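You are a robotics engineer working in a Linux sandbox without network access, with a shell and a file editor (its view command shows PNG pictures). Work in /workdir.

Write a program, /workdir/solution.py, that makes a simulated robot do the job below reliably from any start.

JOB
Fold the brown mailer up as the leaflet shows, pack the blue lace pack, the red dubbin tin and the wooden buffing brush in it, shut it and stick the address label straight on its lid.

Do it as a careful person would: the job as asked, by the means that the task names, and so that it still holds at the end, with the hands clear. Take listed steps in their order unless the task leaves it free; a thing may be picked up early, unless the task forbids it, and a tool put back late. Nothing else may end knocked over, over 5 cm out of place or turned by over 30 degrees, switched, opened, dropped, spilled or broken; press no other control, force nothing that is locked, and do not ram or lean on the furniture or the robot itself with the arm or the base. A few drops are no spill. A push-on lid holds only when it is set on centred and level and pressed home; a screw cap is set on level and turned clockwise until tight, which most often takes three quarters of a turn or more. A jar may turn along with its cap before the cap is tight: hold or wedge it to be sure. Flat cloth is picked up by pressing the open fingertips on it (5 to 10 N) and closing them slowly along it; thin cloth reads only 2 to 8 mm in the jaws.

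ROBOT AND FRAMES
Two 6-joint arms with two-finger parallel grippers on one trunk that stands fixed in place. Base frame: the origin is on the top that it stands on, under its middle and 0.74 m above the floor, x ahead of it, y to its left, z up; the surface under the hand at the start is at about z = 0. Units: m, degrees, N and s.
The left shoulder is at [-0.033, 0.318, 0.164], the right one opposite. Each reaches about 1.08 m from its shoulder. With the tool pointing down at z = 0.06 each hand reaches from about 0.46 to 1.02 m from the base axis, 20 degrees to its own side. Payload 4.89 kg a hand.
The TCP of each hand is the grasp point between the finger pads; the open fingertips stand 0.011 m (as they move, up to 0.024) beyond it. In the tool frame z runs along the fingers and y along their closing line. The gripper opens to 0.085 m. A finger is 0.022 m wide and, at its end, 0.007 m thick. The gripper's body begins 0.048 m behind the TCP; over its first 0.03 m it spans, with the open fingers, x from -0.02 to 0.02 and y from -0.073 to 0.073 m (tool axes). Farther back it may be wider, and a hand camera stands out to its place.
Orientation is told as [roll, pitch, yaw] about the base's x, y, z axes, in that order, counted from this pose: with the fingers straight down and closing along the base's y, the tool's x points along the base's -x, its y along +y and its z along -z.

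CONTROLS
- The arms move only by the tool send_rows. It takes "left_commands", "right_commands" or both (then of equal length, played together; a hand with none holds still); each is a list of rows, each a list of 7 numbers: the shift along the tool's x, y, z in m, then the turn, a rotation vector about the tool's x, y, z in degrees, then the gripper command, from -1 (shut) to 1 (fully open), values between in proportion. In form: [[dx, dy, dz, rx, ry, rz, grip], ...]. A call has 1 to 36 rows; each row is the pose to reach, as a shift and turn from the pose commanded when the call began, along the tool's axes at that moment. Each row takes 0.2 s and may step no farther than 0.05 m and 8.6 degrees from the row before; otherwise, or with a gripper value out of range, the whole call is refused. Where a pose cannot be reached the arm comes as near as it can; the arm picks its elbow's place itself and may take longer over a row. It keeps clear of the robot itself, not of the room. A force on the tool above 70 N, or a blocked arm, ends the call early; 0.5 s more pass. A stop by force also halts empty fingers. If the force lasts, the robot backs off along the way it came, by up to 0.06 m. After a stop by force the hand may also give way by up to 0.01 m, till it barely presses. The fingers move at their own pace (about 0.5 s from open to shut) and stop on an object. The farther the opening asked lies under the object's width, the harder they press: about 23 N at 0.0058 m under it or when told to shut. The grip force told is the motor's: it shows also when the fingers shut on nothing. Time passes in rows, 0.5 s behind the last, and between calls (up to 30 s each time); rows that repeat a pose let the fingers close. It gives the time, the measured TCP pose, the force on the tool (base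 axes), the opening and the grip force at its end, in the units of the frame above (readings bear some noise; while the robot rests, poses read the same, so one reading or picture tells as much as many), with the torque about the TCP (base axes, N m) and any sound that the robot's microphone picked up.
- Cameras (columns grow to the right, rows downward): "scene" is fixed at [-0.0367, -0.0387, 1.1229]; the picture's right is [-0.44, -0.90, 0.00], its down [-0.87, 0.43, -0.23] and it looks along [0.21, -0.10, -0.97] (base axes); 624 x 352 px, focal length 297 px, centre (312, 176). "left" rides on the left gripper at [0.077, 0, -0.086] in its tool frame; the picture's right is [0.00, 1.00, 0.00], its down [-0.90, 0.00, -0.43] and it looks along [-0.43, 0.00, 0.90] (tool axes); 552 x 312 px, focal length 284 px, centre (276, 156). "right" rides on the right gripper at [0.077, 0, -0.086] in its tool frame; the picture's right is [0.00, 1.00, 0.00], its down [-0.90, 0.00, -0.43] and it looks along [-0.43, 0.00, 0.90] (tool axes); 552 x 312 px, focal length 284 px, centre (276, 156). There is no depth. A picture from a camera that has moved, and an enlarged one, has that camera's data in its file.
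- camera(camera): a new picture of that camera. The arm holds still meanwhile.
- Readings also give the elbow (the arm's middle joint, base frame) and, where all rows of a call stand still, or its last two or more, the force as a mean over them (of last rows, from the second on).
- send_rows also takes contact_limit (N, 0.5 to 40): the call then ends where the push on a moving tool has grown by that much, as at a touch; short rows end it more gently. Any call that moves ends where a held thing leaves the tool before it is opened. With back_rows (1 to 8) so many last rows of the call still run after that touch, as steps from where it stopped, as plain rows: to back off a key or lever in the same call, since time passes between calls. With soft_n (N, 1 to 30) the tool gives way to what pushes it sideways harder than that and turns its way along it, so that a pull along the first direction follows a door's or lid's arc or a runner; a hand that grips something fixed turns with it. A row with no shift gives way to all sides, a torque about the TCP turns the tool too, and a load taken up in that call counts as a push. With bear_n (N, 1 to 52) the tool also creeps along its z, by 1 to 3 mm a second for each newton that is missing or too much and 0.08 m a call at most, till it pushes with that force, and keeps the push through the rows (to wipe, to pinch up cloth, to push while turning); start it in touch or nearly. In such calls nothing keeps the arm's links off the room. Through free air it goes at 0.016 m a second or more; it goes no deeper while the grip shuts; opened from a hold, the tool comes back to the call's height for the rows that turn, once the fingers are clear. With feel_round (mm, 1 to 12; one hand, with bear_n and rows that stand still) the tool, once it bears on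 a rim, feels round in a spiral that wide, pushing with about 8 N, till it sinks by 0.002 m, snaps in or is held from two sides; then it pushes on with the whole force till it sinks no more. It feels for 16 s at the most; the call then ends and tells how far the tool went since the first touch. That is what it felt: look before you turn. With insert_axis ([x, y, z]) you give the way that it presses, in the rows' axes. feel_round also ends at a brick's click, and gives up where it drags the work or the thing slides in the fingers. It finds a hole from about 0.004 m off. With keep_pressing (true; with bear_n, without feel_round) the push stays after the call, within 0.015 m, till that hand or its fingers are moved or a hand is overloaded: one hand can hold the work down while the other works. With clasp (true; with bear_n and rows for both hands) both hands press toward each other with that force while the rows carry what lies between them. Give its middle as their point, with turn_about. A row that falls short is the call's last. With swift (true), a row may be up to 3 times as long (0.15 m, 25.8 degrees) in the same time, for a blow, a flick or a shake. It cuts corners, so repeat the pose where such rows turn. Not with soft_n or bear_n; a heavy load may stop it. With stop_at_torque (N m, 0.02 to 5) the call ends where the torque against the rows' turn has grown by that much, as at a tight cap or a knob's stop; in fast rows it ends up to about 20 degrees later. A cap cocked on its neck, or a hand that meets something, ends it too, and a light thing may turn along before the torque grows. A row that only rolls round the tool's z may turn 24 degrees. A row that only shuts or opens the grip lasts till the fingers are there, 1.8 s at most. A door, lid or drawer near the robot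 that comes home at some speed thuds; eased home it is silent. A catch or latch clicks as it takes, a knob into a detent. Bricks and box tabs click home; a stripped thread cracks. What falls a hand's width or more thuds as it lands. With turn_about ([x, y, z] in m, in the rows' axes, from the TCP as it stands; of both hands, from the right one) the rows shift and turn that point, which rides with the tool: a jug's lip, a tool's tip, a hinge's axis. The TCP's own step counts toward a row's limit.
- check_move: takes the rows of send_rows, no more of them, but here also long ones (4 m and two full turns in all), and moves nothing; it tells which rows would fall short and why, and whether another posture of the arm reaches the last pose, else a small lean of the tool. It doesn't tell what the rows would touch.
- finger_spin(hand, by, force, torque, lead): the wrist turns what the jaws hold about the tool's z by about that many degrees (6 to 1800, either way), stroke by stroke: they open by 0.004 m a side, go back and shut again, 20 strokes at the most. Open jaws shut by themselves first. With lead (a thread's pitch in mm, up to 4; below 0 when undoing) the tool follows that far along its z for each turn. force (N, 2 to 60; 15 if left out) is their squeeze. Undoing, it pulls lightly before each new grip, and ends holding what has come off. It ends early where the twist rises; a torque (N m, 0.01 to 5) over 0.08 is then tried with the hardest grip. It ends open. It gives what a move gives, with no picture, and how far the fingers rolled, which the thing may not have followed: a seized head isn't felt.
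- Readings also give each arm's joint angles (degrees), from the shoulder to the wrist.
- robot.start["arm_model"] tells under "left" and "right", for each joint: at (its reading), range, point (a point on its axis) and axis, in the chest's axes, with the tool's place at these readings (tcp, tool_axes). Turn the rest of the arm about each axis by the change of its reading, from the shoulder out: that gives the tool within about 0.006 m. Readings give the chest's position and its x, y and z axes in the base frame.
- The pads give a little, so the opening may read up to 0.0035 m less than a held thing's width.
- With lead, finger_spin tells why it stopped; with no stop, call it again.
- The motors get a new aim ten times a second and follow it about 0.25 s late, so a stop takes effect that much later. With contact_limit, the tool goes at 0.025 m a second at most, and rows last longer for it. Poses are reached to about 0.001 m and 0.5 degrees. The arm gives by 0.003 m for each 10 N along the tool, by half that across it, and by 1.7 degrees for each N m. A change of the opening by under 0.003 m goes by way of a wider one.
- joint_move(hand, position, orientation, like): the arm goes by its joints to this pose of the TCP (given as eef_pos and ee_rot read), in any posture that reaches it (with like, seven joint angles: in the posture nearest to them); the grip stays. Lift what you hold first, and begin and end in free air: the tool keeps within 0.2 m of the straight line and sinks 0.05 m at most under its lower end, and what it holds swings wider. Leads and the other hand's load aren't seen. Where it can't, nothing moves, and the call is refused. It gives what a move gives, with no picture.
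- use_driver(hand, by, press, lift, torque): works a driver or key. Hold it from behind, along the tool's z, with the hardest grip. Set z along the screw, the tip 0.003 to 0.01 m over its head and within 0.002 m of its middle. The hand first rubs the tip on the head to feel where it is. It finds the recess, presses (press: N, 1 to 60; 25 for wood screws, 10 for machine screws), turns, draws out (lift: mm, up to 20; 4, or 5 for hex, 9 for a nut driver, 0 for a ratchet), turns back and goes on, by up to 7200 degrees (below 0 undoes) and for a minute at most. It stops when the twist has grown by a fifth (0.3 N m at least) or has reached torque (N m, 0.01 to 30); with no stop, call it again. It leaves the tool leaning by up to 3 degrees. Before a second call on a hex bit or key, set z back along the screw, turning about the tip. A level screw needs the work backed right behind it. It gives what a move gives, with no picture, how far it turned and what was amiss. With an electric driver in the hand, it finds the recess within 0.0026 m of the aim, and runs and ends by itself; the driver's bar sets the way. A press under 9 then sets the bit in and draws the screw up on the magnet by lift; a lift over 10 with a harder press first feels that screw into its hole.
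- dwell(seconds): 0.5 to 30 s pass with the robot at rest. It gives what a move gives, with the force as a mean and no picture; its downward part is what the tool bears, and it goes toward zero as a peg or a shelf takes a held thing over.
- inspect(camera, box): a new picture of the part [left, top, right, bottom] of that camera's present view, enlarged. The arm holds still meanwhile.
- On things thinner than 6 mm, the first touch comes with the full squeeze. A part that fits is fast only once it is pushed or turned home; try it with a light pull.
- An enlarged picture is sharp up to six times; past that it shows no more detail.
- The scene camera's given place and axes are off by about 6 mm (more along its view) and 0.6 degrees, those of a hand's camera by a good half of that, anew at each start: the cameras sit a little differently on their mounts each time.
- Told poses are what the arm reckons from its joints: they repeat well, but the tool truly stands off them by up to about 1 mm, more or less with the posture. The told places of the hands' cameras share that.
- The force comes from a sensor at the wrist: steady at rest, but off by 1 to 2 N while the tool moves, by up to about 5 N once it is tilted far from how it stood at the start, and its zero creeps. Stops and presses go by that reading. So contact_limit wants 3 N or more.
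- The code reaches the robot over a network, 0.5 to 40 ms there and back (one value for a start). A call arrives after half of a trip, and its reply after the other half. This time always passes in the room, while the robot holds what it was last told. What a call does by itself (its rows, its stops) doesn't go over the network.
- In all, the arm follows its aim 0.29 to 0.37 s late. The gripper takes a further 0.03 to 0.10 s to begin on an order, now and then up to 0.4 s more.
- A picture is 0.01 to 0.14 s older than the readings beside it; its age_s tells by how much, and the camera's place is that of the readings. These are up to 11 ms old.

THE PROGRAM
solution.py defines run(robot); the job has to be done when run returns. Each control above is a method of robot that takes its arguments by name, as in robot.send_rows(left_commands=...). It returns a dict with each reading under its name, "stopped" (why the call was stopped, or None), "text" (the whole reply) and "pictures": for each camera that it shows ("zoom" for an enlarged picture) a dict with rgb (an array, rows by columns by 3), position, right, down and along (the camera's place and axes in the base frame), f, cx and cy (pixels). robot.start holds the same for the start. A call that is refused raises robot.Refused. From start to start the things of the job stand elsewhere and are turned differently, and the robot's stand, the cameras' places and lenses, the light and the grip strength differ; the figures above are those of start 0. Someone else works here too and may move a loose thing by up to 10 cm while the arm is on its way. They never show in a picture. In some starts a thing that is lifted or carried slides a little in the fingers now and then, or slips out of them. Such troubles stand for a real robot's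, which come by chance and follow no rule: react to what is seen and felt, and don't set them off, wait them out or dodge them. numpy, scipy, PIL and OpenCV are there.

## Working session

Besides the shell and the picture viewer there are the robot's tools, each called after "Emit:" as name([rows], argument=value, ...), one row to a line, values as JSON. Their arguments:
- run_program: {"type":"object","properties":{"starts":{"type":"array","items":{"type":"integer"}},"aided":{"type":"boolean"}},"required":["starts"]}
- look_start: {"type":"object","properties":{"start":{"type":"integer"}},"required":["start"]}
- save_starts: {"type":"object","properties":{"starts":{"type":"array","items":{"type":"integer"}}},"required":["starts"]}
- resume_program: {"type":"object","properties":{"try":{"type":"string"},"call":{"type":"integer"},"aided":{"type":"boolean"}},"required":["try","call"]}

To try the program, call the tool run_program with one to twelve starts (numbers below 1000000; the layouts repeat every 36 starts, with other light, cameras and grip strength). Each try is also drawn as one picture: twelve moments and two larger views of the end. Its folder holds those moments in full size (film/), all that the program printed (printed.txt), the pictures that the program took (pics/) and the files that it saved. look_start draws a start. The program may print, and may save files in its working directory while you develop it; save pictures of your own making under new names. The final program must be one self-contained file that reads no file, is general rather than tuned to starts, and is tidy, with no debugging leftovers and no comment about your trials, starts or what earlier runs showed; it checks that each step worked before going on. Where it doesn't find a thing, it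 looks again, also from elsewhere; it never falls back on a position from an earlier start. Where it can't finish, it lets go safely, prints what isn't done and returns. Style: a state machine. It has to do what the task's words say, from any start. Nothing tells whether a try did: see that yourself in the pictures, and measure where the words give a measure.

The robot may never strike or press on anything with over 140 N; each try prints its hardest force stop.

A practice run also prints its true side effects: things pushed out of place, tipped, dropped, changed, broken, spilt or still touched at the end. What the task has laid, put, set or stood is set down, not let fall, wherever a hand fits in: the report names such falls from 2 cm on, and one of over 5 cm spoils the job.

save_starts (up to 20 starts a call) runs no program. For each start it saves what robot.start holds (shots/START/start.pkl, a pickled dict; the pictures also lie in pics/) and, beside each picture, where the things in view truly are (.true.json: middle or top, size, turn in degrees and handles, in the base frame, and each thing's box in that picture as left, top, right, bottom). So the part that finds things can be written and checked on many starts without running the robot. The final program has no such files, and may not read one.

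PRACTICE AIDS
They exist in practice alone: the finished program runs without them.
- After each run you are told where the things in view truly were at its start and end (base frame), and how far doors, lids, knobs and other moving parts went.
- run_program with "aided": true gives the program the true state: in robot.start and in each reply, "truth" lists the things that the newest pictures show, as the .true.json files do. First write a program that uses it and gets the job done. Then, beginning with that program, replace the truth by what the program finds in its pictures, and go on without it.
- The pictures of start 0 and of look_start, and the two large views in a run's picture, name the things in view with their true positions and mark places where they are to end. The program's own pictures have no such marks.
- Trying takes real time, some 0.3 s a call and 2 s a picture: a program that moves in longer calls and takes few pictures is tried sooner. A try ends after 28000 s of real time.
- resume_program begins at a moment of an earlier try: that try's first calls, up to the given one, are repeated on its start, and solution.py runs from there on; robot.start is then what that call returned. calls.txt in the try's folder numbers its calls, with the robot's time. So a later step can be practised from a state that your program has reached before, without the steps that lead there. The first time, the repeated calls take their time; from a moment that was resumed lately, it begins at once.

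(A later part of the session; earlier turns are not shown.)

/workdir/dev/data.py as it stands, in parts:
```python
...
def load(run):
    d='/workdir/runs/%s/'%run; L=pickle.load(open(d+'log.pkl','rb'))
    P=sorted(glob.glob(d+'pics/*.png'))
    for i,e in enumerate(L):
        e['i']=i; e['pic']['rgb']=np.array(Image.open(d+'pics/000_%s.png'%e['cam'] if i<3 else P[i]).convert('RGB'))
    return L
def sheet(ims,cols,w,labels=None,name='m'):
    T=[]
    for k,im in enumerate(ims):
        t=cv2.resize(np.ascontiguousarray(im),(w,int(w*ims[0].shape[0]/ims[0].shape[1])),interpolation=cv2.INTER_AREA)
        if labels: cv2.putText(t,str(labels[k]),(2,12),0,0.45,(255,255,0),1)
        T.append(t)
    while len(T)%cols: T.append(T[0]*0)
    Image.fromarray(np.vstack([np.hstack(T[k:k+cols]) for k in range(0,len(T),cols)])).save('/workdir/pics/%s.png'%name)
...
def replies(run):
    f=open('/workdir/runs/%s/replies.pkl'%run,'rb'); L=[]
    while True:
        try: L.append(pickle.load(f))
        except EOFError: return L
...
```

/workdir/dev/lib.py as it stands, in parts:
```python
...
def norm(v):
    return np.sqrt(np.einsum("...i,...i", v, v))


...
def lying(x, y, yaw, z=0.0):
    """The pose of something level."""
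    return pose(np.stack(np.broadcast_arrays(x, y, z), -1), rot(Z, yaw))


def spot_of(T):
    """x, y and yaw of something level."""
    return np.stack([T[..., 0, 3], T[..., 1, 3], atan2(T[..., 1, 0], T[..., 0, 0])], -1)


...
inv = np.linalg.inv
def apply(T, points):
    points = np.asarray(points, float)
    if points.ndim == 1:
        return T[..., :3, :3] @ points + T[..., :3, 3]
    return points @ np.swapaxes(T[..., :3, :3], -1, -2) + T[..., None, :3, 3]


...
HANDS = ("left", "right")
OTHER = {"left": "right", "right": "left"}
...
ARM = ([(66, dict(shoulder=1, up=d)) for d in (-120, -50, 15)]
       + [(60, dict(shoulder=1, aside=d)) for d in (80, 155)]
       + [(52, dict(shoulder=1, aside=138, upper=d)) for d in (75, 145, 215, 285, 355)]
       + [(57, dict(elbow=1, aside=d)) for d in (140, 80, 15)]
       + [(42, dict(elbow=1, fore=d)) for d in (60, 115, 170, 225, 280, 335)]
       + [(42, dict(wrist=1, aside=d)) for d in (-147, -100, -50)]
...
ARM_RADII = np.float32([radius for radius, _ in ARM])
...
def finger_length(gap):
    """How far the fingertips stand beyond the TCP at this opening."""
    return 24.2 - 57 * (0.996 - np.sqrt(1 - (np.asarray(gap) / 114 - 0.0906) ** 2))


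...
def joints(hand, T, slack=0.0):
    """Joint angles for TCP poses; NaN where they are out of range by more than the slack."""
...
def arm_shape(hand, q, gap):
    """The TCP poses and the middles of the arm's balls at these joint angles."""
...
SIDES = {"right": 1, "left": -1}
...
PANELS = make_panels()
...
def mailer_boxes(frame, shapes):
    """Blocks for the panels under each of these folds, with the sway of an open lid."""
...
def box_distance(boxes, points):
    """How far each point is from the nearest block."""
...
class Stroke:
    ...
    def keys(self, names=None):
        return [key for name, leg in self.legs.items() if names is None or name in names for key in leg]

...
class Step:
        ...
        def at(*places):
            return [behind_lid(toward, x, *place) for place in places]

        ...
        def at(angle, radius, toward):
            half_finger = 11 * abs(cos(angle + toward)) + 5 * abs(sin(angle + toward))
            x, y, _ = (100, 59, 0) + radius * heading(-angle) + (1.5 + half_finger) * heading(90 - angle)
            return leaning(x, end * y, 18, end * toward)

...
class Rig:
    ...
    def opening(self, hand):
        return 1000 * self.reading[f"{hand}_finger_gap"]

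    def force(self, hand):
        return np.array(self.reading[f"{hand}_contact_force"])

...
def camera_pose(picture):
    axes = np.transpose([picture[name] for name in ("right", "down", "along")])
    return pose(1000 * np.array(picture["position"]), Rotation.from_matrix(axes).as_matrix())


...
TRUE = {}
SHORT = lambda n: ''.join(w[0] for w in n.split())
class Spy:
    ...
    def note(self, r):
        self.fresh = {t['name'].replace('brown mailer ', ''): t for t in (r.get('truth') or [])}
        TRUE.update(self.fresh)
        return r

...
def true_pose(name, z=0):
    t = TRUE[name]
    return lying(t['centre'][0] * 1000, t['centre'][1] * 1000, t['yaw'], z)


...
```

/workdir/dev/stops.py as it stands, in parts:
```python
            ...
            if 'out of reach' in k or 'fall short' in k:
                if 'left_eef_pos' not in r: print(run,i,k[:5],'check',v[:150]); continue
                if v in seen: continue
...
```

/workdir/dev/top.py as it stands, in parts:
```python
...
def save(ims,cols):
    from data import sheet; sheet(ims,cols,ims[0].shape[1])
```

```bash
cd /workdir; cat dev/ed.py; cat dev/build.sh; cat dev/fake.py; for n in 2 8; do echo == $n; cut -c1-260 runs/081_start$n/trace.txt | head -60; done
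```

```text
def sub(f,a,b):
    f='/workdir/'+f; s=open(f).read(); assert s.count(a)>=1,(f,a); open(f,'w').write(s.replace(a,b))
def swap(f,start,end,new):
    f='/workdir/'+f; s=open(f).read(); i=s.index(start); j=s.index(end,i+1) if end else len(s); open(f,'w').write(s[:i]+new+s[j:])
#!/bin/bash
# build.sh            -> clean solution.py ; build.sh - < test.py -> with dev aids and the test's run()
cd /workdir; cat src/*.py dev/aid.py > dev/lib.py
if [ $# -eq 0 ]; then cat src/*.py > solution.py; else cat dev/lib.py "$@" > solution.py; fi
"""Kinematic stand-in.  fake.py [-v] layouts : -v renders pictures and uses the real Eyes."""
import sys,pickle,time,traceback
import lib
from lib import *
from layouts import layout
def world_of(n):
    T,(table,walls)=layout(n); TRUE.clear(); TRUE.update(T); w=Room(); w.table,w.walls=table,walls; fill_room(w); return w
class Fake:
    Refused=ValueError
    def __init__(s,n): s.start=pickle.load(open('/workdir/shots/%d/start.pkl'%n,'rb')); s.t=0; s.w=world_of(n); s.pics=0; s.mount=None
    def check_move(s,**k): return {}
    def draw(s,p,T):
        s.pics+=1; w=s.w; im=np.zeros(p['rgb'].shape,np.uint8); im[:]=(150,145,125); I=inv(T)
        def poly(P,c):
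            L=apply(I,along_outline(np.array(P,float),8)); L=L[L[:,2]>12]
            if len(L)>2: cv2.fillPoly(im,[np.int32(16*(p['f']*L[:,:2]/L[:,2:]+(p['cx']-.5,p['cy']-.5)))],c,shift=4)
        (x0,y0),(x1,y1)=w.table; poly([(x0,y0,0),(x1,y0,0),(x1,y1,0),(x0,y1,0)],(190,190,190))
        S=lambda n:spot_of(w.frames[n]); A=[]
        for f in FIGURES['board'].faces(S('board')): poly(f,(180,155,112))
        lf=w.frames['leaflet']@LEAFLET_FACE
        A.append([(FIGURES['leaflet'].faces(S('leaflet'))[0],(215,213,202))]+[(apply(lf@pose((x,y,0)),slab(oblong(55,50),0,0)[0]),(170,140,105)) for x in range(-162,163,81) for y in (65,195)])
        A.append([(f,(80,83,88)) for f in FEEDER_BODY.faces(S('feeder'))]+[(FIGURES['feeder'].faces(S('feeder'))[0],(235,236,238))]*('label' not in w.folds))
        M=[(f,(182,157,120)) for f in (lambda g:g.faces([*spot_of(w.mailer),*[w.folds.get(k,0) for k in g.loose]]))(MailerFigure(w.folds,w.folds))]
        for n,c in zip(GOODS,((40,70,140),(140,50,48),(180,135,88))):
            F=[(f,c) for f in goods_figure(n,w.frames[n][2,3]).faces(S(n))]
            if n not in w.folds: A.append(F)
            elif 'lid' not in w.folds: M+=F
        if 'label' in w.folds: M.append((STUCK_LABEL.faces(spot_of(w.mailer@pose(LABEL_AT)))[0],(235,236,238)))
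        for k,G in sorted(enumerate([M]+A),key=lambda a:-1e9 if a[0]==0 and not w.folds else -norm(a[1][0][0].mean(0)-T[:3,3])):
            for f,c in G: poly(f,c)
        return dict(p,rgb=im,position=T[:3,3]/1000,right=T[:3,0],down=T[:3,1],along=T[:3,2])
    def camera(s,camera): return dict(pictures={camera:s.draw(s.start['pictures'][camera],s.eyes.carrier(camera)@s.eyes.mounts[camera])})
class FRig(Rig):
    def at(s,h): return s.aim[h] if hasattr(s,'aim') else Rig.at(s,h)
    def send(s,rows,**o):
        s.robot.t+=0.5+0.2*max(map(len,rows.values())); s.reading=dict(s.reading)
        for h,k in rows.items():
            if k: s.aim[h],s.gap[h]=k[-1]
    def opening(s,h): return max(s.gap[h],34) if hasattr(s,'gap') else 85
    def travel(s,*a,**k): s.last=a; Rig.travel(s,*a,**k)
    def dwell(s,t): s.robot.t+=t
    heard=property(lambda s:'click',lambda s,v:0)
    def press(s,h,on,f): s.move({h:[on]})
class FEyes:
    def __init__(s,rig,room): s.room,s.w=room,rig.robot.w
    def survey(s): s.room.table,s.room.walls=s.w.table,s.w.walls; fill_room(s.room)
    find_mailer=check_mailer=find_thing=look_at=check_feeder=lambda *a,**k:0
    sees_packed=lambda *a:True
    find_stuck_label=lambda s:(0,0,0)
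    def measure_folds(s,r): s.room.angles.update(r)
VISION='-v' in sys.argv
lib.Rig=FRig
if not VISION: lib.Eyes=FEyes
def one(n):
    R=Fake(n); w=R.w
    if VISION: R.start['pictures']={c:R.draw(p,camera_pose(p)) for c,p in R.start['pictures'].items()}
    j=Job(R); R.eyes=j.eyes; out='%d:'%n; t0=time.process_time(); state=j.survey
    while state and state!=j.finish:
        name=state.__name__; haul=j.haul
        if name=='drag': out+=' %s%s%s'%(j.haul[0][0],'@' if 'push' in j.haul[1].legs else '_' if 'on' in j.haul[1].legs else '>',str(spot_of(j.haul[2][-1]).round().astype(int).tolist()).replace(' ','')[1:-1])
        if state in j.steps.values(): out+=' %s%s%.0f'%(name[:2].upper(),j.way.hand[0],rate_step(j.room,[j.way.step],j.room.mailer[None],0)[0][0])
        if name=='verify':
            w.folds.update(j.way.step.result)
            for g in set(GOODS)&set(j.way.step.result): w.frames[g]=w.mailer@pose((*PACKED_AT[g],CARD))
        if j.itinerary and j.itinerary[0][0] is None: out+='?'
        try: state=state()
        except Exception as e:
            out+=' FAIL %s %s'%(e,'/'.join('%s'%f.name for f in traceback.extract_tb(e.__traceback__)[1:6]))
            if not isinstance(e,Trouble): out+=traceback.format_exc()[-600:]
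            pickle.dump((j.room,j.rig.aim,j.rig.gap,getattr(j.rig,'last',None),j.rig.loads),open('/tmp/fail%d.pkl'%n,'wb')); break
        if name=='drag': w.mailer=haul[2][-1]
        if name=='survey' and VISION: out+=' survey t%.0f p%d c%.0f %s %s'%(R.t,R.pics,time.process_time()-t0,(j.room.table-w.table).ravel(),[k for k in j.room.blocks if 'clut' in k])
    return out+' sim %.0f cpu %.0f'%(R.t,time.process_time()-t0)+(' pics %d'%R.pics)*VISION
if __name__=='__main__':
    from multiprocessing import Pool
    for o in Pool(2).imap(one,[int(a) for a in sys.argv[1:] if a[0]!='-'] or range(36)): print(o,flush=True)
== 2
#0 t0 survey table -420,-975,390,1010 walls -445,-1000,1000,1035 ['15,-850', '265,-845'] l(-1,-3,-1) b(-0,1,0) f(1,-2,1) lp(-1,2,3) dt(1,-1,-10) bb(-0,0,0) @262,282,99 p19 c13
#40 t88 plan @262,283,99 p0 c39
#40 t88 drag r_ to 270,226,103 p2 c0
#48 t128 plan @268,236,105 p3 c0
   #68 stop: stopped in row 3 (left hand): the held thing left the tool; the commanded pose is now the 
#51 t128 front_wall l ERR(-1,-2,-1) p4 c1
#71 t165 verify fw=84 rfe=-12 lfe=-12/-2 p3 c0
#74 t165 plan @267,237,106 p0 c2
#74 t165 drag r> to 267,97,-50 p1 c0
#82 t187 plan @269,96,-50 p3 c0
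#85 t187 lift_lid l p4 c0
#109 t232 verify bw=42 p3 c0
#112 t232 plan @272,100,-49 p0 c0
   #125 stop: stopped in row 3 (right hand): the held thing left the tool; the commanded pose is now the
#112 t232 back_wall l p3 c0
#127 t266 verify fw=67 bw=87 rbe=-25 lbe=-56/-24 p4 c1
#132 t268 plan @271,101,-50 p2 c0
   #152 stop: stopped in row 3 (right hand): the held thing left the tool; the commanded pose is now the
   #154 stop: stopped in row 2 (right hand): the held thing left the tool; the commanded pose is now the
   #156 heard click, click
#134 t268 side r p4 c1
#163 t329 verify fw=90 rfe=90 rbe=90 row=90 rwt=84/90 riw=96/90 lbe=-22 p3 c0
#166 t329 plan @273,100,-49 p0 c2
#166 t329 drag l> to 293,100,-121 p2 c0
#175 t344 plan @293,101,-122 p3 c0
   #196 stop: stopped in row 3 (left hand): the force on the tool passed its limit at 70 N (the readings
#178 t344 side l !!Trouble: the arm stopped: stopped in row 3 (left hand): the force on the tool passed its limit at 70 N (the readings ar [play/move/send/go_on] p4 c1
#196 t385 recover p0 c0
#205 t397 verify !!Trouble: the step 'side' did not work [] lfe=87/41 lbe=85/33 low=57/50 liw=51 p5 c2
#212 t403 recover p0 c0
#212 t403 plan @295,101,-122 p2 c3
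   #234 stop: stopped in row 7 (left hand): the force on the tool passed its limit at 80 N (the readings
#214 t403 side l !!Trouble: the arm stopped: stopped in row 7 (left hand): the force on the tool passed its limit at 80 N (the readings ar [latch/nudge/move/send/go_on] ERR(-20,-1,2) p4 c0
#234 t448 recover ERR(-18,-1,-0) p0 c0
#243 t460 verify !!Trouble: the step 'side' did not work [] lfe=80/41 low=16 lwt=95/77 liw=6/23 p5 c2
#250 t466 recover p0 c0
#250 t466 plan @287,84,-122 p2 c3
   #263 stop: stopped in row 7 (left hand): the force on the tool passed its limit at 82 N (the readings
#252 t466 side l !!Trouble: the arm stopped: stopped in row 7 (left hand): the force on the tool passed its limit at 82 N (the readings ar [play/move/send/go_on] ERR(2,-28,24) p4 c0
#263 t487 recover ERR(12,-19,19) p0 c0
#271 t498 verify !!Trouble: the step 'side' did not work [] ERR(2,3,1) bw=83/77 l=-4 lfe=88/66 low=-13 lwt=64/111 liw=-20/71 p5 c2
#278 t504 recover ERR(2,3,1) p0 c0
#278 t504 finish ERR(2,3,1) p0 c0
== 8
#0 t0 survey table -470,-1025,340,960 walls -495,-1050,1000,985 ['-30,-900', '195,-895'] l(-1,-3,-0) b(0,0,-0) f(0,-0,-0) lp(-1,-0,-1) dt(-1,1,-80) bb(-0,2,-0) @122,239,-171 p19 c12
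#41 t86 plan @122,238,-171 p0 c27
#41 t86 drag l@ to 132,263,179 p2 c0
#49 t125 plan @130,263,179 p2 c7
#51 t125 drag r_ to 220,255,177 p1 c0
#60 t151 plan @217,257,177 p2 c8
#62 t151 drag r_ to 223,365,177 p1 c0
#69 t171 plan @227,363,177 p2 c7
#71 t171 drag l@ to 201,369,157 p2 c0
#80 t197 plan @200,370,158 ERR(-1,3,-0) p3 c7
#83 t197 drag l@ to 139,348,128 p2 c0
#90 t213 plan @146,349,127 ERR(-3,1,-0) p3 c6
#93 t213 drag r_ to 171,269,122 p2 c0
#101 t231 plan @174,282,122 p3 c4
#104 t231 drag r_ to 112,176,119 p2 c0
#112 t252 plan @115,186,116 p2 c4
#114 t252 drag r_ to 94,158,115 p2 c0
#122 t263 plan @96,163,114 p3 c0
   #141 stop: stopped in row 3 (right hand): the held thing left the tool; the commanded pose is now the
   #147 stop: stopped in row 3 (right hand): the held thing left the tool; the commanded pose is now the
#125 t263 front_wall r ERR(1,-4,1) p4 c2
#150 t313 verify fw=84 rfe=-10 lfe=-10 p3 c0
#153 t313 plan @92,161,113 p0 c2
#153 t313 drag r> to 212,101,-55 p2 c0
#163 t338 plan @212,98,-55 ERR(3,-1,0) p3 c0
#166 t338 lift_lid l p5 c1
#189 t382 verify ERR(3,2,0) bw=42 p2 c0
#191 t382 plan @214,100,-55 ERR(3,2,0) p0 c0
   #202 stop: stopped in row 3 (right hand): the held thing left the tool; the commanded pose is now the
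#191 t382 back_wall l p2 c0
#203 t410 verify ERR(-2,-4,1) fw=68 bw=86 rbe=-21 lbe=-49/8 p3 c0
#206 t410 plan @208,101,-54 ERR(-2,-4,1) p0 c2
#206 t410 drag l> to 268,61,-54 p2 c0
#215 t427 plan @268,59,-53 ERR(4,-2,1) p3 c0
   #243 heard click, click
#218 t427 side r ERR(3,-0,0) p4 c0
#250 t489 verify fw=90 rfe=90 rbe=90 row=90 rwt=84/90 riw=95/90 lbe=-18/7 p3 c0
#253 t489 plan @268,63,-53 p0 c2
#253 t489 drag r> to 248,63,-137 p2 c0
#262 t508 plan @248,63,-137 p3 c0
   #277 stop: stopped in row 12 (left hand): the force on the tool passed its limit at 92 N (the reading
#265 t508 side l !!Trouble: the arm stopped: stopped in row 12 (left hand): the force on the tool passed its limit at 92 N (the readings a [play/move/send/go_on] ERR(-16,-17,7) p5 c0
#277 t524 recover ERR(-9,-18,-2) p0 c0
#282 t531 verify !!Trouble: the step 'side' did not work [] fw=83 tf=6/2 lfe=2 p5 c2
#289 t538 recover p0 c0
#289 t538 plan @254,47,-134 p2 c2
   #312 heard click, click
#291 t538 side l p5 c0
#319 t592 verify fw=90 lfe=90 lbe=90 low=90 lwt=89 liw=90 p3 c0
#322 t592 plan @255,47,-134 p0 c3
#322 t592 pick l p2 c0
#330 t609 stow l p3 c0
#338 t623 verify -61,5,-90 t0 p1 c0
#339 t623 plan @255,46,-134 p2 c0
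#341 t623 pick l p2 c0
#349 t641 stow l p3 c1
#358 t660 verify 50,-17,21 t0 p2 c0
#360 t660 plan @255,46,-134 p1 c0
#361 t660 pick l p2 c0
#369 t674 stow l p3 c0
```

```bash
cd /workdir/dev; cat aid.py | head -70; cat > calls.py <<'E'
"""calls.py RUN a b : readings and true angles for calls a..b"""
import sys
from lib import *
from data import replies,at
run,a,b=sys.argv[1],int(sys.argv[2]),int(sys.argv[3]); R=replies(run); T={}; last={}
V=lambda v:','.join('%.0f'%x for x in v)
for i,r in enumerate(R):
    for t in r.get('truth') or []: T[t['name']]=t
    if not a<=i<=b or 'left_eef_pos' not in r: continue
    TRUE.clear(); TRUE.update(T); M=true_pose('brown mailer'); s='#%d t%.0f M(%s)'%(i,r['clock'],V(spot_of(M)))
    for h in HANDS:
        P=inv(M)@at(r,h); g=1000*r[h+'_finger_gap']
        s+=' %s(%s g%.0f F%s)'%(h[0],V(apply(P,(0,0,finger_length(g)))),g,V(M[:3,:3].T@r[h+'_contact_force']))
    for n in PANELS:
        v=T.get(n,{}).get('now')
        if v is not None and abs(v-last.get(n,0))>1.5: s+=' %s=%.0f'%(SHORT(n),v); last[n]=v
    print(s,(r.get('stopped') or '')[11:60],r.get('heard',''))
E
python - <<'E'
import pickle
from data import replies
R=replies('081_start2'); r=R[196]; print(r.keys()); print(r['truth'][:3])
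E
sed -n 190,200p ../runs/081_start2/calls.txt | cut -c1-200
```

```text
# ---- development only
import time
np.set_printoptions(precision=1, suppress=True, linewidth=200)
TRUE = {}
SHORT = lambda n: ''.join(w[0] for w in n.split())


class Spy:
    """Passes calls on, and keeps the truth."""
    def __init__(self, robot):
        self.robot, self.start, self.Refused, self.calls, self.log = robot, robot.start, robot.Refused, 0, None
        self.note(robot.start)

    def note(self, r):
        self.fresh = {t['name'].replace('brown mailer ', ''): t for t in (r.get('truth') or [])}
        TRUE.update(self.fresh)
        return r

    def __getattr__(self, name):
        def call(**kw):
            r = self.note(getattr(self.robot, name)(**kw)); self.calls += 1
            if self.log and name == 'send_rows': self.log(r, [h for h in HANDS if h + '_commands' in kw])
            return r
        return call


def true_pose(name, z=0):
    t = TRUE[name]
    return lying(t['centre'][0] * 1000, t['centre'][1] * 1000, t['yaw'], z)


def true_spot(n):
    if n == 'mailer': return spot_of(true_pose('brown mailer'))
    if n == 'leaflet': return spot_of(true_pose('mailer leaflet') @ pose((0, -96, 0)))
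    if n == 'feeder': return spot_of(true_pose('label feeder') @ pose((0, -36.3, 0)))
    if n == 'board': return spot_of(true_pose('goods board'))
    if NAMES[n] in TRUE: return spot_of(true_pose(NAMES[n]) @ lying(0, 0, 90))
    return spot_of(true_pose('goods board') @ lying(0, 90 * (list(NAMES).index(n) - 1), 90))


def fill_room(room):
    for n in FIGURES: room.put(n, true_spot(n))


NAMES = {'lace pack': 'blue lace pack', 'dubbin tin': 'red dubbin tin', 'buffing brush': 'wooden buffing brush'}


def watch(job, spy):
    last = {}
    def log(r, hands, tag=''):
        old, job.rig.reading = job.rig.reading, r
        M = job.room.mailer
        import sys
        f = sys._getframe(); names = []
        while f: names.append(f.f_code.co_name); f = f.f_back
        if 'travel' in names: hands = []
        s = ' STOP' if r['stopped'] else ''
        if len(hands) == 1 and norm(job.rig.force(OTHER[hands[0]]) - last.get('F', 0)) > 4:
            last['F'] = job.rig.force(OTHER[hands[0]]); s += ' oF%s' % str((last['F'] @ M[:3, :3]).round().astype(int).tolist()).replace(' ', '')
        for h in hands:
            tip = apply(inv(M) @ job.rig.at(h), (0, 0, finger_length(job.rig.opening(h))))
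            s += ' %s%s F%s g%.0f' % (h[0], str(tip.round().astype(int).tolist()).replace(' ', ''), str((job.rig.force(h) @ M[:3, :3]).round().astype(int).tolist()).replace(' ', ''), job.rig.opening(h))
        for n, t in sorted(spy.fresh.items()):
            if 'now' in t and abs(t['now'] - last.get(n, 0)) > 1.5:
                s += ' %s=%.0f' % (SHORT(n), t['now']); last[n] = t['now']
        if 'brown mailer' in spy.fresh:
            e = np.append(spot_of(inv(M) @ true_pose('brown mailer')), TRUE['brown mailer']['tilt'])
            if np.abs(e - last.get('M', 0)).max() > 1.2: s += ' dM%s' % str(e.round().astype(int).tolist()).replace(' ', ''); last['M'] = e
dict_keys(['stopped', 'clock', 'left_eef_pos', 'left_ee_rot', 'left_contact_force', 'left_wrist_torque', 'left_finger_gap', 'left_grip_force', 'left_joint angles', 'left_elbow', 'right_eef_pos', 'right_ee_rot', 'right_contact_force', 'right_wrist_torque', 'right_finger_gap', 'right_grip_force', 'right_joint angles', 'right_elbow', "left joints allow a turn about the tool's z of", 'chest position', 'chest axes', 'stops so far', 'stopped in row 3 (left hand)', 'truth', 'pictures'])
[{'name': 'brown mailer', 'centre': [0.294, 0.101, 0.002], 'size': [0.206, 0.118, 0.003], 'yaw': -122.0, 'tilt': 0, 'foot_top_z': [0.0, 0.003]}, {'name': 'blue lace pack', 'centre': [0.015, 0.688, 0.018], 'size': [0.09, 0.042, 0.017], 'yaw': -78.0, 'tilt': 0, 'foot_top_z': [0.009, 0.026]}, {'name': 'brown mailer inside', 'top': [0.298, 0.099, 0.003], 'size': [0.162, 0.091], 'yaw': -122.0}]
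190 370.8 s send_rows
191 372.1 s send_rows
192 373.4 s send_rows
193 374.7 s send_rows
194 377.8 s send_rows
195 383.4 s send_rows
196 384.9 s send_rows
197 386.2 s send_rows
198 387.5 s send_rows
199 388.8 s send_rows
200 390.1 s send_rows
```

```bash
cd /workdir/dev; sed -i "s/for t in r.get('truth') or \[\]: T\[t\['name'\]\]=t/for t in r.get('truth') or []: T[t['name'].replace('brown mailer ','')]=t/" calls.py; python calls.py 081_start2 140 165; python calls.py 081_start2 184 198; python calls.py 081_start8 272 279
```

```text
#140 t282 M(271,102,-50) l(-63,-60,39 g3 F0,-0,-1) r(207,-115,59 g0 F0,-1,0) fw=90 bw=83 rfe=-11 rbe=-25 lfe=-11 lbe=-24  
#144 t290 M(271,102,-50) l(-63,-60,39 g3 F-0,-0,3) r(148,93,17 g0 F1,-1,1) bw=80 rfe=87 rbe=-19  
#145 t295 M(271,102,-50) l(-63,-60,39 g3 F-0,-0,0) r(187,2,39 g0 F-1,-1,0) bw=76 rbe=82  
#146 t300 M(271,102,-50) l(-63,-60,39 g3 F-0,-0,3) r(290,-7,9 g0 F0,-1,1) bw=85 lbe=-22  
#147 t302 M(271,103,-49) l(-68,-59,52 g3 F0,-1,-1) r(290,-13,9 g0 F0,-2,1) fw=87 low=5  
#148 t303 M(271,103,-49) l(-69,-59,53 g3 F0,-1,-0) r(244,-13,26 g0 F-0,-2,-0) row=2  
#149 t304 M(272,102,-49) l(-64,-59,39 g3 F0,-0,1) r(242,-14,26 g0 F-0,-2,0) fw=90 row=12 rwt=7 riw=7 low=1  
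#150 t308 M(271,103,-49) l(-63,-59,39 g3 F-1,-1,2) r(101,-12,125 g0 F1,-1,-0) rfe=90 rbe=90 row=90  
#151 t312 M(272,101,-50) l(-63,-59,39 g3 F6,0,-1) r(99,-6,34 g14 F-6,-1,1) bw=83 rwt=72 riw=103  
#152 t314 M(273,100,-50) l(-64,-60,39 g3 F-1,-0,2) r(98,-6,26 g13 F1,-1,-2) rwt=69 riw=107 row 3 (right hand): the held thing left the tool; 
#153 t314 M(273,101,-50) l(-63,-60,39 g3 F-0,0,-0) r(99,-5,18 g13 F-1,-0,5)  
#154 t315 M(272,101,-49) l(-64,-58,39 g3 F-0,-1,0) r(100,-6,17 g9 F-0,-1,1) riw=111 row 2 (right hand): the held thing left the tool; 
#155 t317 M(272,101,-50) l(-63,-59,39 g3 F-1,-0,0) r(101,-5,17 g9 F-1,-0,7)  
#156 t320 M(272,101,-50) l(-63,-59,39 g3 F1,-0,0) r(101,-4,7 g9 F0,-9,38) rwt=84 riw=96  click, click
#157 t321 M(272,101,-50) l(-63,-59,39 g3 F1,0,-0) r(101,-4,7 g9 F-0,-1,2)  
#158 t322 M(272,101,-50) l(-63,-59,39 g3 F0,-0,-0) r(101,-4,8 g14 F-1,-1,3)  
#159 t323 M(272,101,-50) l(-63,-59,39 g3 F0,-0,-0) r(101,-5,13 g14 F-0,-0,-1)  
#160 t325 M(272,101,-50) l(-63,-59,39 g3 F0,-0,-0) r(101,-5,14 g35 F0,-0,-0)  
#161 t326 M(272,101,-50) l(-63,-59,39 g3 F0,-0,0) r(101,-6,110 g35 F-0,-1,-1)  
#162 t328 M(272,101,-50) l(-63,-59,45 g61 F0,0,-0) r(101,-5,110 g35 F-0,-1,-1)  
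#163 t329 M(272,101,-50) l(-64,-69,101 g61 F0,0,0) r(100,-5,110 g35 F-1,-1,-0)  
#184 t355 M(293,100,-122) l(-205,-117,61 g0 F1,0,-0) r(39,-59,39 g3 F1,0,1) fw=90 bw=84 rfe=90 rbe=90 row=90 rwt=84 riw=96 lfe=-11 lbe=-22  
#188 t364 M(292,100,-122) l(-147,93,18 g0 F-0,1,-0) r(39,-58,39 g3 F1,-0,-0)  
#189 t368 M(292,99,-122) l(-187,-1,40 g0 F1,1,-0) r(38,-59,39 g3 F1,-0,-0) lfe=87 lbe=85  
#190 t371 M(292,99,-122) l(-290,-10,10 g0 F1,1,-0) r(38,-59,39 g3 F1,-1,1)  
#191 t372 M(292,98,-122) l(-291,-11,10 g0 F0,0,0) r(45,-59,48 g3 F0,-0,0)  
#192 t373 M(292,98,-122) l(-244,-11,28 g0 F0,0,-1) r(45,-59,48 g3 F0,-0,0)  
#193 t375 M(293,100,-122) l(-242,-10,27 g0 F0,1,-1) r(40,-59,39 g3 F1,-1,1) low=13 liw=7  
#194 t378 M(293,99,-122) l(-100,-10,126 g0 F-2,-0,-0) r(39,-59,39 g3 F2,-0,1) lfe=90 low=90  
#195 t383 M(295,101,-122) l(-97,-7,38 g17 F7,-2,9) r(40,-59,39 g3 F-5,1,-1) lbe=89 liw=91  
#196 t385 M(294,101,-122) l(-98,-5,30 g15 F-2,1,0) r(39,-58,39 g3 F2,-1,0) liw=101 row 3 (left hand): the force on the tool passed i 
#197 t386 M(294,101,-122) l(-97,-5,32 g31 F1,0,0) r(39,-58,39 g3 F-0,-0,3) liw=91  
#198 t388 M(294,102,-121) l(-96,-3,66 g31 F2,-0,0) r(39,-58,39 g3 F-1,-1,-0) low=86 liw=70  
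#272 t520 M(245,67,-136) l(-206,-107,60 g0 F0,1,-0) r(65,-56,37 g4 F-2,-1,1) fw=83 bw=84 l=5 rfe=90 rbe=90 row=90 rwt=84 riw=95 lfe=-10 lbe=-18  
#277 t524 M(245,43,-143) l(-147,-69,9 g0 F-2,-6,-1) r(59,-58,47 g5 F-4,6,-3) l=2 lfe=-0 row 12 (left hand): the force on the tool passed  
#278 t526 M(246,43,-142) l(-148,-70,9 g16 F-4,-7,1) r(59,-59,47 g4 F-5,7,-2) rwt=82 riw=97 lfe=4 low=3  
#279 t527 M(244,50,-138) l(-170,-48,35 g16 F-1,1,-0) r(60,-59,47 g3 F1,-1,0) lfe=2 low=-1  
```

```bash
cd /workdir/dev; python calls.py 081_start8 262 273; python - <<'E'
from lib import *
from data import *
L=load('081_start8'); S=[e for e in L if 268<=e['call']<=284]
sheet([e['pic']['rgb'] for e in S[:8]],2,552,['%d %s'%(e['call'],e['cam']) for e in S[:8]])
R=replies('081_start8')
for i in (270,271,272,277):
    r=R[i]
    if 'left_eef_pos' in r: print(i,r['right_joint angles'],r['right_ee_rot'],r['right_wrist_torque'],[t['name'][-14:] for t in r['truth']], [ (t['tilt'],t['foot_top_z']) for t in r['truth'] if t['name']=='brown mailer'])
E
```

```text
#262 t508 M(247,63,-136) l(-204,-34,334 g60 F-0,-0,-0) r(63,-68,100 g60 F1,0,1) fw=90 bw=84 rfe=90 rbe=90 row=90 rwt=84 riw=95 lfe=-10 lbe=-18  
#266 t514 M(247,63,-136) l(-204,-34,334 g60 F-0,-0,-0) r(61,-70,107 g60 F-0,-1,0)  
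#267 t515 M(247,63,-136) l(-204,-34,334 g60 F-0,-0,-0) r(63,-68,100 g60 F0,-1,1)  
#268 t517 M(247,63,-136) l(-207,-112,60 g0 F-0,1,-0) r(63,-68,99 g60 F0,-1,0)  
#271 t519 M(249,61,-136) l(-207,-115,60 g0 F0,1,-0) r(63,-62,45 g60 F1,-1,1) l=14  
#272 t520 M(245,67,-136) l(-206,-107,60 g0 F0,1,-0) r(65,-56,37 g4 F-2,-1,1) fw=83 l=5  
271 [62.4, 12.6, 0.0, 121.8, 134.5, 90.0, -160.9] [0.0, 0.1, -136.7] [0.01, -0.21, -0.01] ['brown mailer', ' mailer inside', 'address label', 'ight front ear', 'ler front wall', 'ght inner wall', 'ght outer wall', 'right wall top', 'right back ear', 'left front ear', 'eft inner wall', 'iler back wall', 'eft outer wall', 'right lid wing', 'own mailer lid', ' left back ear'] [(14, [0.0, 0.031])]
272 [61.9, 12.4, 0.0, 122.6, 135.8, 88.7, -161.9] [-1.4, 0.3, -136.2] [0.37, 0.65, 0.25] ['brown mailer', ' mailer inside', 'address label', 'ight front ear', 'ler front wall', 'ght inner wall', 'ght outer wall', 'right wall top', 'right back ear', 'left front ear', 'eft inner wall', 'iler back wall', 'eft outer wall', 'right lid wing', 'own mailer lid', ' left back ear'] [(10, [0.0, 0.024])]
277 [61.4, 10.4, 0.0, 123.2, 134.6, 89.5, -159.5] [-0.8, 0.7, -139.1] [0.4, 0.04, -0.6] ['brown mailer', ' mailer inside', 'address label', 'left front ear', 'ler front wall', 'ght inner wall', 'ght outer wall', 'eft outer wall', 'right wall top', 'eft inner wall', 'right back ear', 'iler back wall', ' left back ear', 'right lid wing', 'own mailer lid', ' left lid wing'] [(11, [-0.002, 0.041])]
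```

View /workdir/pics/m.png

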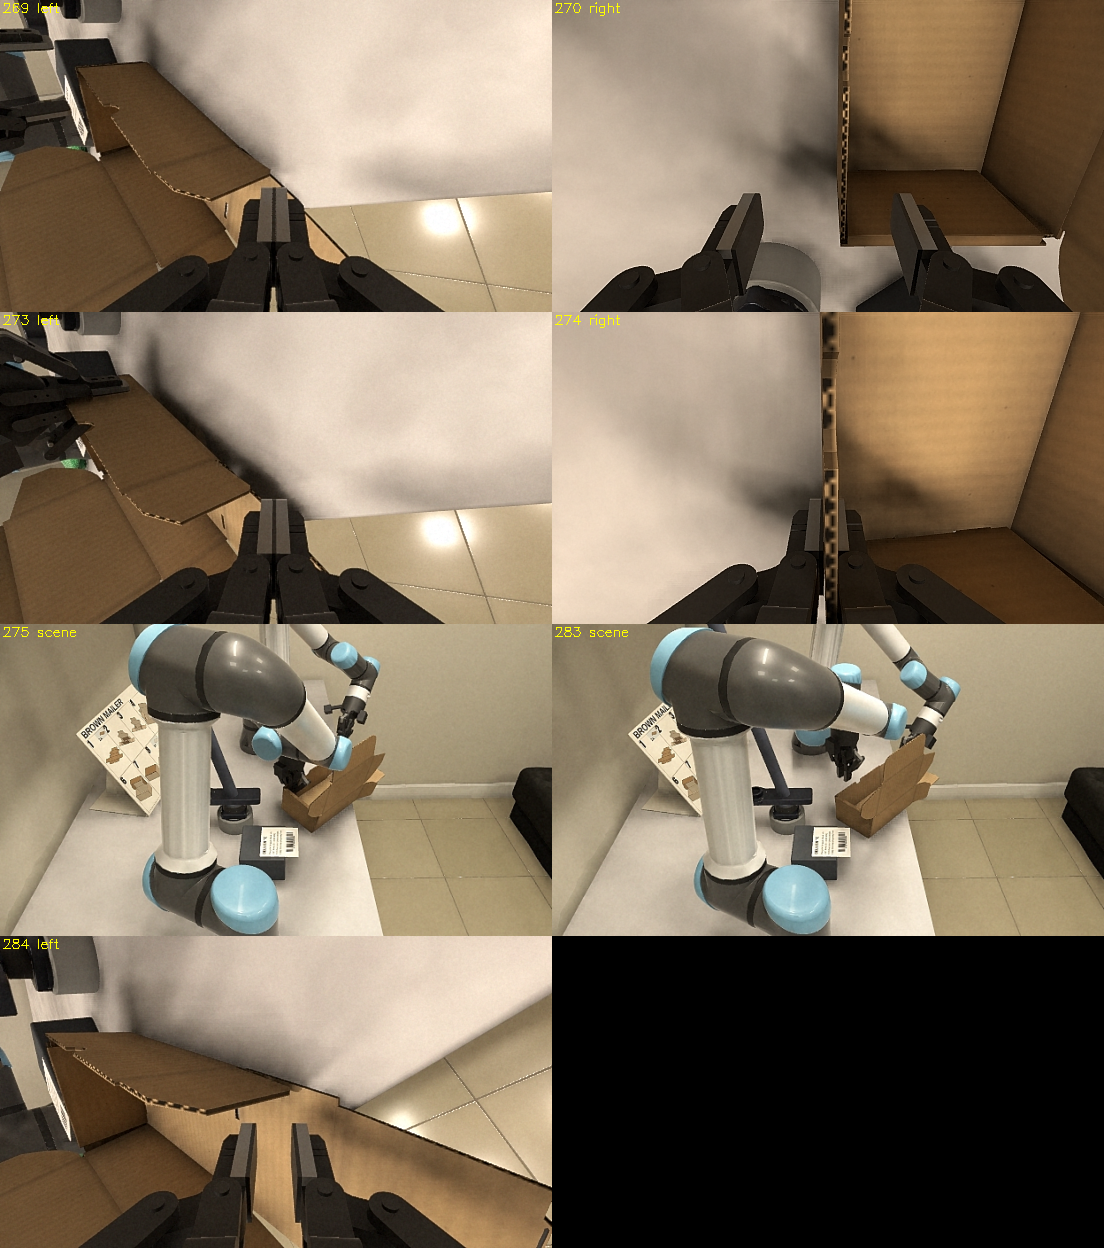

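```bash
cd /workdir/dev; python - <<'E'
from lib import *
from data import *
R=replies('081_start8'); r=R[271]
q=joints('right',at(r,'right'),10); print(q)
b=arm_shape('right',q,60)[1]; M=lying(247,63,-136)
folds={'front wall':80,'back wall':81}
d=box_distance(mailer_boxes(M,[folds]),b)-ARM_RADII
for k in np.argsort(d[:28])[:7]: print(k,ARM[k],d[k].round(1),apply(inv(M),b[k]).round())
for k in range(13,27): print(k,apply(inv(M),b[k]).round(),end='; ')
E
```

```text
[  62.4   12.6  121.7  134.4   90.  -160.9]
19 (42, {'wrist': 1, 'aside': -147}) 12.8 [112. 112. 305.]
20 (42, {'wrist': 1, 'aside': -100}) 17.1 [127.  67. 305.]
21 (42, {'wrist': 1, 'aside': -50}) 32.4 [143.  20. 305.]
23 (42, {'wrist': 1, 'ahead': 45}) 61.1 [116. -42. 305.]
26 (41, {'tcp': 1, 'x': 0, 'z': -205}) 66.6 [ 64. -59. 268.]
18 (42, {'elbow': 1, 'fore': 335}) 67.3 [157. 106. 345.]
27 (40, {'tcp': 1, 'x': 0, 'z': -175}) 68.3 [ 64. -59. 238.]
13 [344. 168. 537.]; 14 [306. 156. 498.]; 15 [269. 143. 460.]; 16 [232. 131. 422.]; 17 [194. 118. 383.]; 18 [157. 106. 345.]; 19 [112. 112. 305.]; 20 [127.  67. 305.]; 21 [143.  20. 305.]; 22 [166. -25. 305.]; 23 [116. -42. 305.]; 24 [ 64. -59. 325.]; 25 [ 64. -59. 298.]; 26 [ 64. -59. 268.]; 
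```

```bash
cd /workdir/dev; python - <<'E'
from lib import *
from data import *
L=load('081_start8'); e=[e for e in L if e['call']==275][0]; p=e['pic']
R=replies('081_start8'); r=R[272]
im=cv2.resize(p['rgb'][70:220,230:420],None,fx=5,fy=5,interpolation=cv2.INTER_CUBIC)
T=inv(camera_pose(p)); M=lying(247,63,-136)
for h,c in (('right',(255,0,0)),('left',(0,255,0))):
    b=arm_shape(h,joints(h,at(r,h),10),4)[1]
    print(h,(box_distance(mailer_boxes(M,[{'front wall':80,'back wall':81}]),b)-ARM_RADII)[:28].min())
    for k in range(17,28):
        P=apply(T,b[k]); u=(p['f']*P[:2]/P[2]+(p['cx'],p['cy'])-(230,70))*5
        cv2.circle(im,tuple(np.int32(u)),int(5*p['f']*ARM_RADII[k]/P[2]),c,1)
Image.fromarray(im).save('../pics/m.png')
for i in (266,267,268,271): print([(t['tilt'],t['foot_top_z']) for t in R[i]['truth'] if t['name']=='brown mailer'], R[i]['right_contact_force'],R[i]['right_wrist_torque'])
E
```

```text
right 11.317863
left 126.34717
[(0, [0.0, 0.003])] [-0.3, 0.6, 0.5] [-0.09, -0.06, -0.02]
[(0, [0.0, 0.003])] [-0.9, 0.6, 1.1] [-0.1, -0.13, -0.02]
[(0, [0.0, 0.003])] [-1.3, 0.8, 0.4] [-0.14, -0.2, -0.03]
[(14, [0.0, 0.031])] [-1.3, -0.3, 0.8] [0.01, -0.21, -0.01]
```

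View /workdir/pics/m.png

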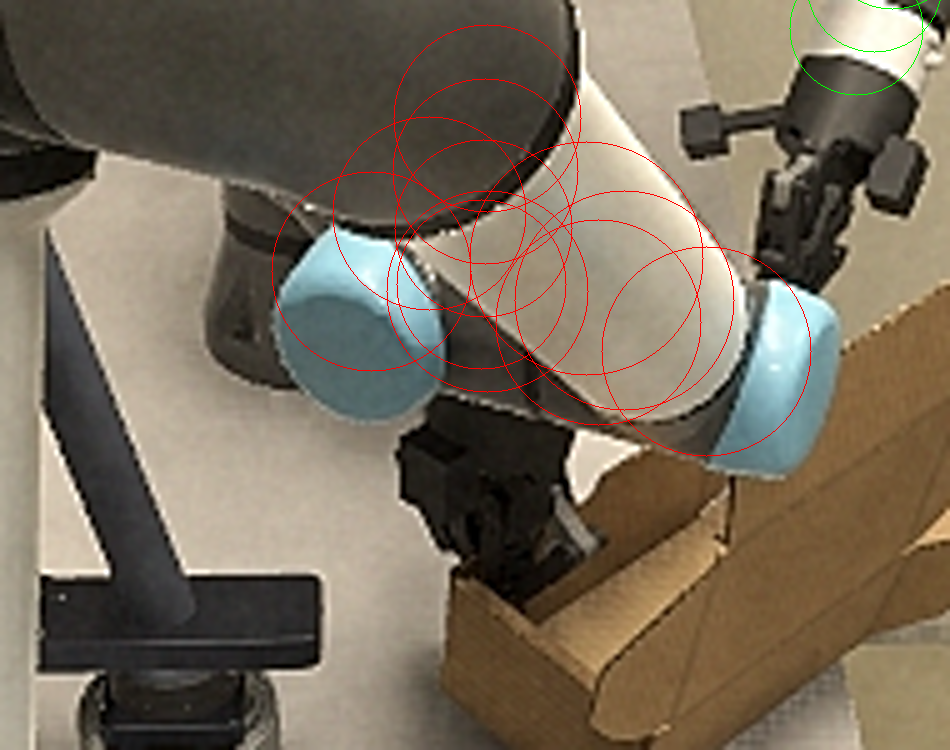

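```bash
cd /workdir/dev; cat > rolls.py <<'E'
import sys
from lib import *
from data import replies,at
V=lambda v:','.join('%.0f'%x for x in v)
for run in sys.argv[1:]:
    R=replies(run); T={}; out=None
    for i,r in enumerate(R):
        F={t['name'].replace('brown mailer ',''):t for t in r.get('truth') or []}; T.update(F)
        if 'left_eef_pos' not in r or 'brown mailer' not in T: continue
        TRUE.clear(); TRUE.update(T); M=true_pose('brown mailer')
        tips={h:apply(inv(M)@at(r,h),(0,0,finger_length(1000*r[h+'_finger_gap']))) for h in HANDS}
        if out is None:
            for h in HANDS:
                if norm(np.abs(tips[h])-(101,11,125))<8 and r[h+'_finger_gap']<0.003: out='%s #%d hold(%s)'%(run[4:],i,V(tips[OTHER[h]])); H=h; n=0; side='right' if tips[h][0]>0 else 'left'
        else:
            n+=1; s=np.array([SIDES[side],1,1]); g=lambda k:'%.0f'%F[k]['now'] if k in F else '-'
            if n==1 or r.get('heard') or 'force' in (r['stopped'] or '') or tips[H][2]>100:
                out+=' | %s g%.0f F%s o%s t%s i%s b%s%s'%(V(tips[H]*s),1000*r[H+'_finger_gap'],V(M[:3,:3].T@r[H+'_contact_force']*s),g(side+' outer wall'),g(side+' wall top'),g(side+' inner wall'),g('back wall'),' CLICK'*r.get('heard','').count('click'))
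            if tips[H][2]>100: print(out); out=None
E
python rolls.py 081_start{1,2,3,4,8,9,22}
```

```text
start1 #178 hold(-64,-60,38) | 97,-6,35 g14 F-6,-0,2 o90 t73 i101 b82 | 100,-4,7 g9 F-2,-6,39 o90 t80 i100 b83 CLICK CLICK | 101,-6,111 g35 F-1,0,-1 o90 t80 i99 b-
start1 #220 hold(39,-59,39) | 96,-8,37 g17 F-7,-1,9 o89 t80 i89 b- | 100,-5,6 g9 F-6,-7,44 o90 t88 i92 b- CLICK CLICK | 101,-9,111 g35 F0,0,0 o90 t88 i92 b-
start2 #150 hold(-63,-59,39) | 99,-6,34 g14 F-6,-1,1 o90 t72 i103 b83 | 101,-4,7 g9 F0,-9,38 o90 t84 i96 b83 CLICK CLICK | 101,-6,110 g35 F-0,-1,-1 o90 t84 i96 b-
start2 #194 hold(39,-59,39) | 97,-7,38 g17 F-7,-2,9 o89 t- i91 b- | 98,-5,30 g15 F2,1,0 o90 t- i101 b- | 97,-6,134 g31 F-0,-0,-1 o- t- i51 b-
start3 #195 hold(-64,-59,39) | 98,-6,35 g14 F-4,-0,2 o90 t72 i101 b83 | 100,-5,7 g9 F6,-7,34 o90 t84 i96 b83 CLICK CLICK | 100,-6,112 g35 F0,0,0 o90 t84 i96 b-
start3 #240 hold(63,-59,40) | 96,-6,38 g18 F-10,-1,10 o89 t83 i85 b- | 100,-5,6 g9 F-7,-9,45 o90 t90 i90 b- CLICK CLICK | 102,-6,110 g35 F0,-1,-1 o90 t90 i90 b-
start4 #191 hold(64,-59,39) | 101,-6,35 g12 F-2,-1,-0 o90 t- i117 b82 | 100,-3,8 g10 F-2,-1,3 o90 t- i100 b83 CLICK CLICK | 101,-6,110 g35 F1,-1,-0 o90 t- i100 b83
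start4 #267 hold(-40,-59,39) | 97,-7,37 g17 F-5,-0,4 o89 t80 i90 b- | 100,-6,19 g9 F3,-0,12 o90 t80 i100 b- CLICK CLICK | 101,-6,109 g35 F0,1,-1 o90 t89 i91 b-
start8 #234 hold(-62,-59,39) | 102,-6,34 g13 F-4,-1,1 o90 t63 i116 b82 | 100,-5,7 g9 F-6,-9,44 o90 t86 i94 b84 CLICK CLICK | 103,-6,110 g35 F-1,-0,0 o90 t84 i95 b84
start8 #308 hold(64,-59,39) | 97,-4,38 g18 F-6,1,10 o89 t- i86 b84 | 100,-3,7 g9 F-2,-6,42 o90 t- i91 b84 CLICK CLICK | 100,-6,111 g35 F1,-1,-0 o90 t- i90 b84
start9 #163 hold(-63,-59,39) | 102,-7,34 g13 F-2,-0,-1 o90 t- i118 b82 | 100,-4,8 g10 F-1,-1,6 o90 t- i100 b83 CLICK CLICK | 103,-7,109 g36 F-0,-0,-0 o90 t- i101 b83
start9 #205 hold(63,-59,38) | 97,-6,37 g18 F-9,-1,6 o89 t81 i88 b- | 101,-5,9 g10 F-1,1,-1 o90 t81 i99 b84 CLICK CLICK | 100,-6,111 g35 F1,-0,-1 o90 t88 i91 b-
start22 #203 hold(64,-59,39) | 98,-5,36 g13 F-5,0,4 o90 t67 i108 b81 | 100,-4,7 g9 F-9,-10,50 o90 t87 i93 b84 CLICK CLICK | 101,-4,110 g35 F-0,-0,-1 o90 t86 i93 b-
start22 #292 hold(-39,-59,39) | 97,-8,38 g18 F-7,-2,4 o89 t83 i85 b- | 100,-6,21 g9 F2,-0,16 o90 t82 i99 b- CLICK CLICK | 101,-8,110 g35 F-1,-1,-0 o90 t90 i89 b-
```

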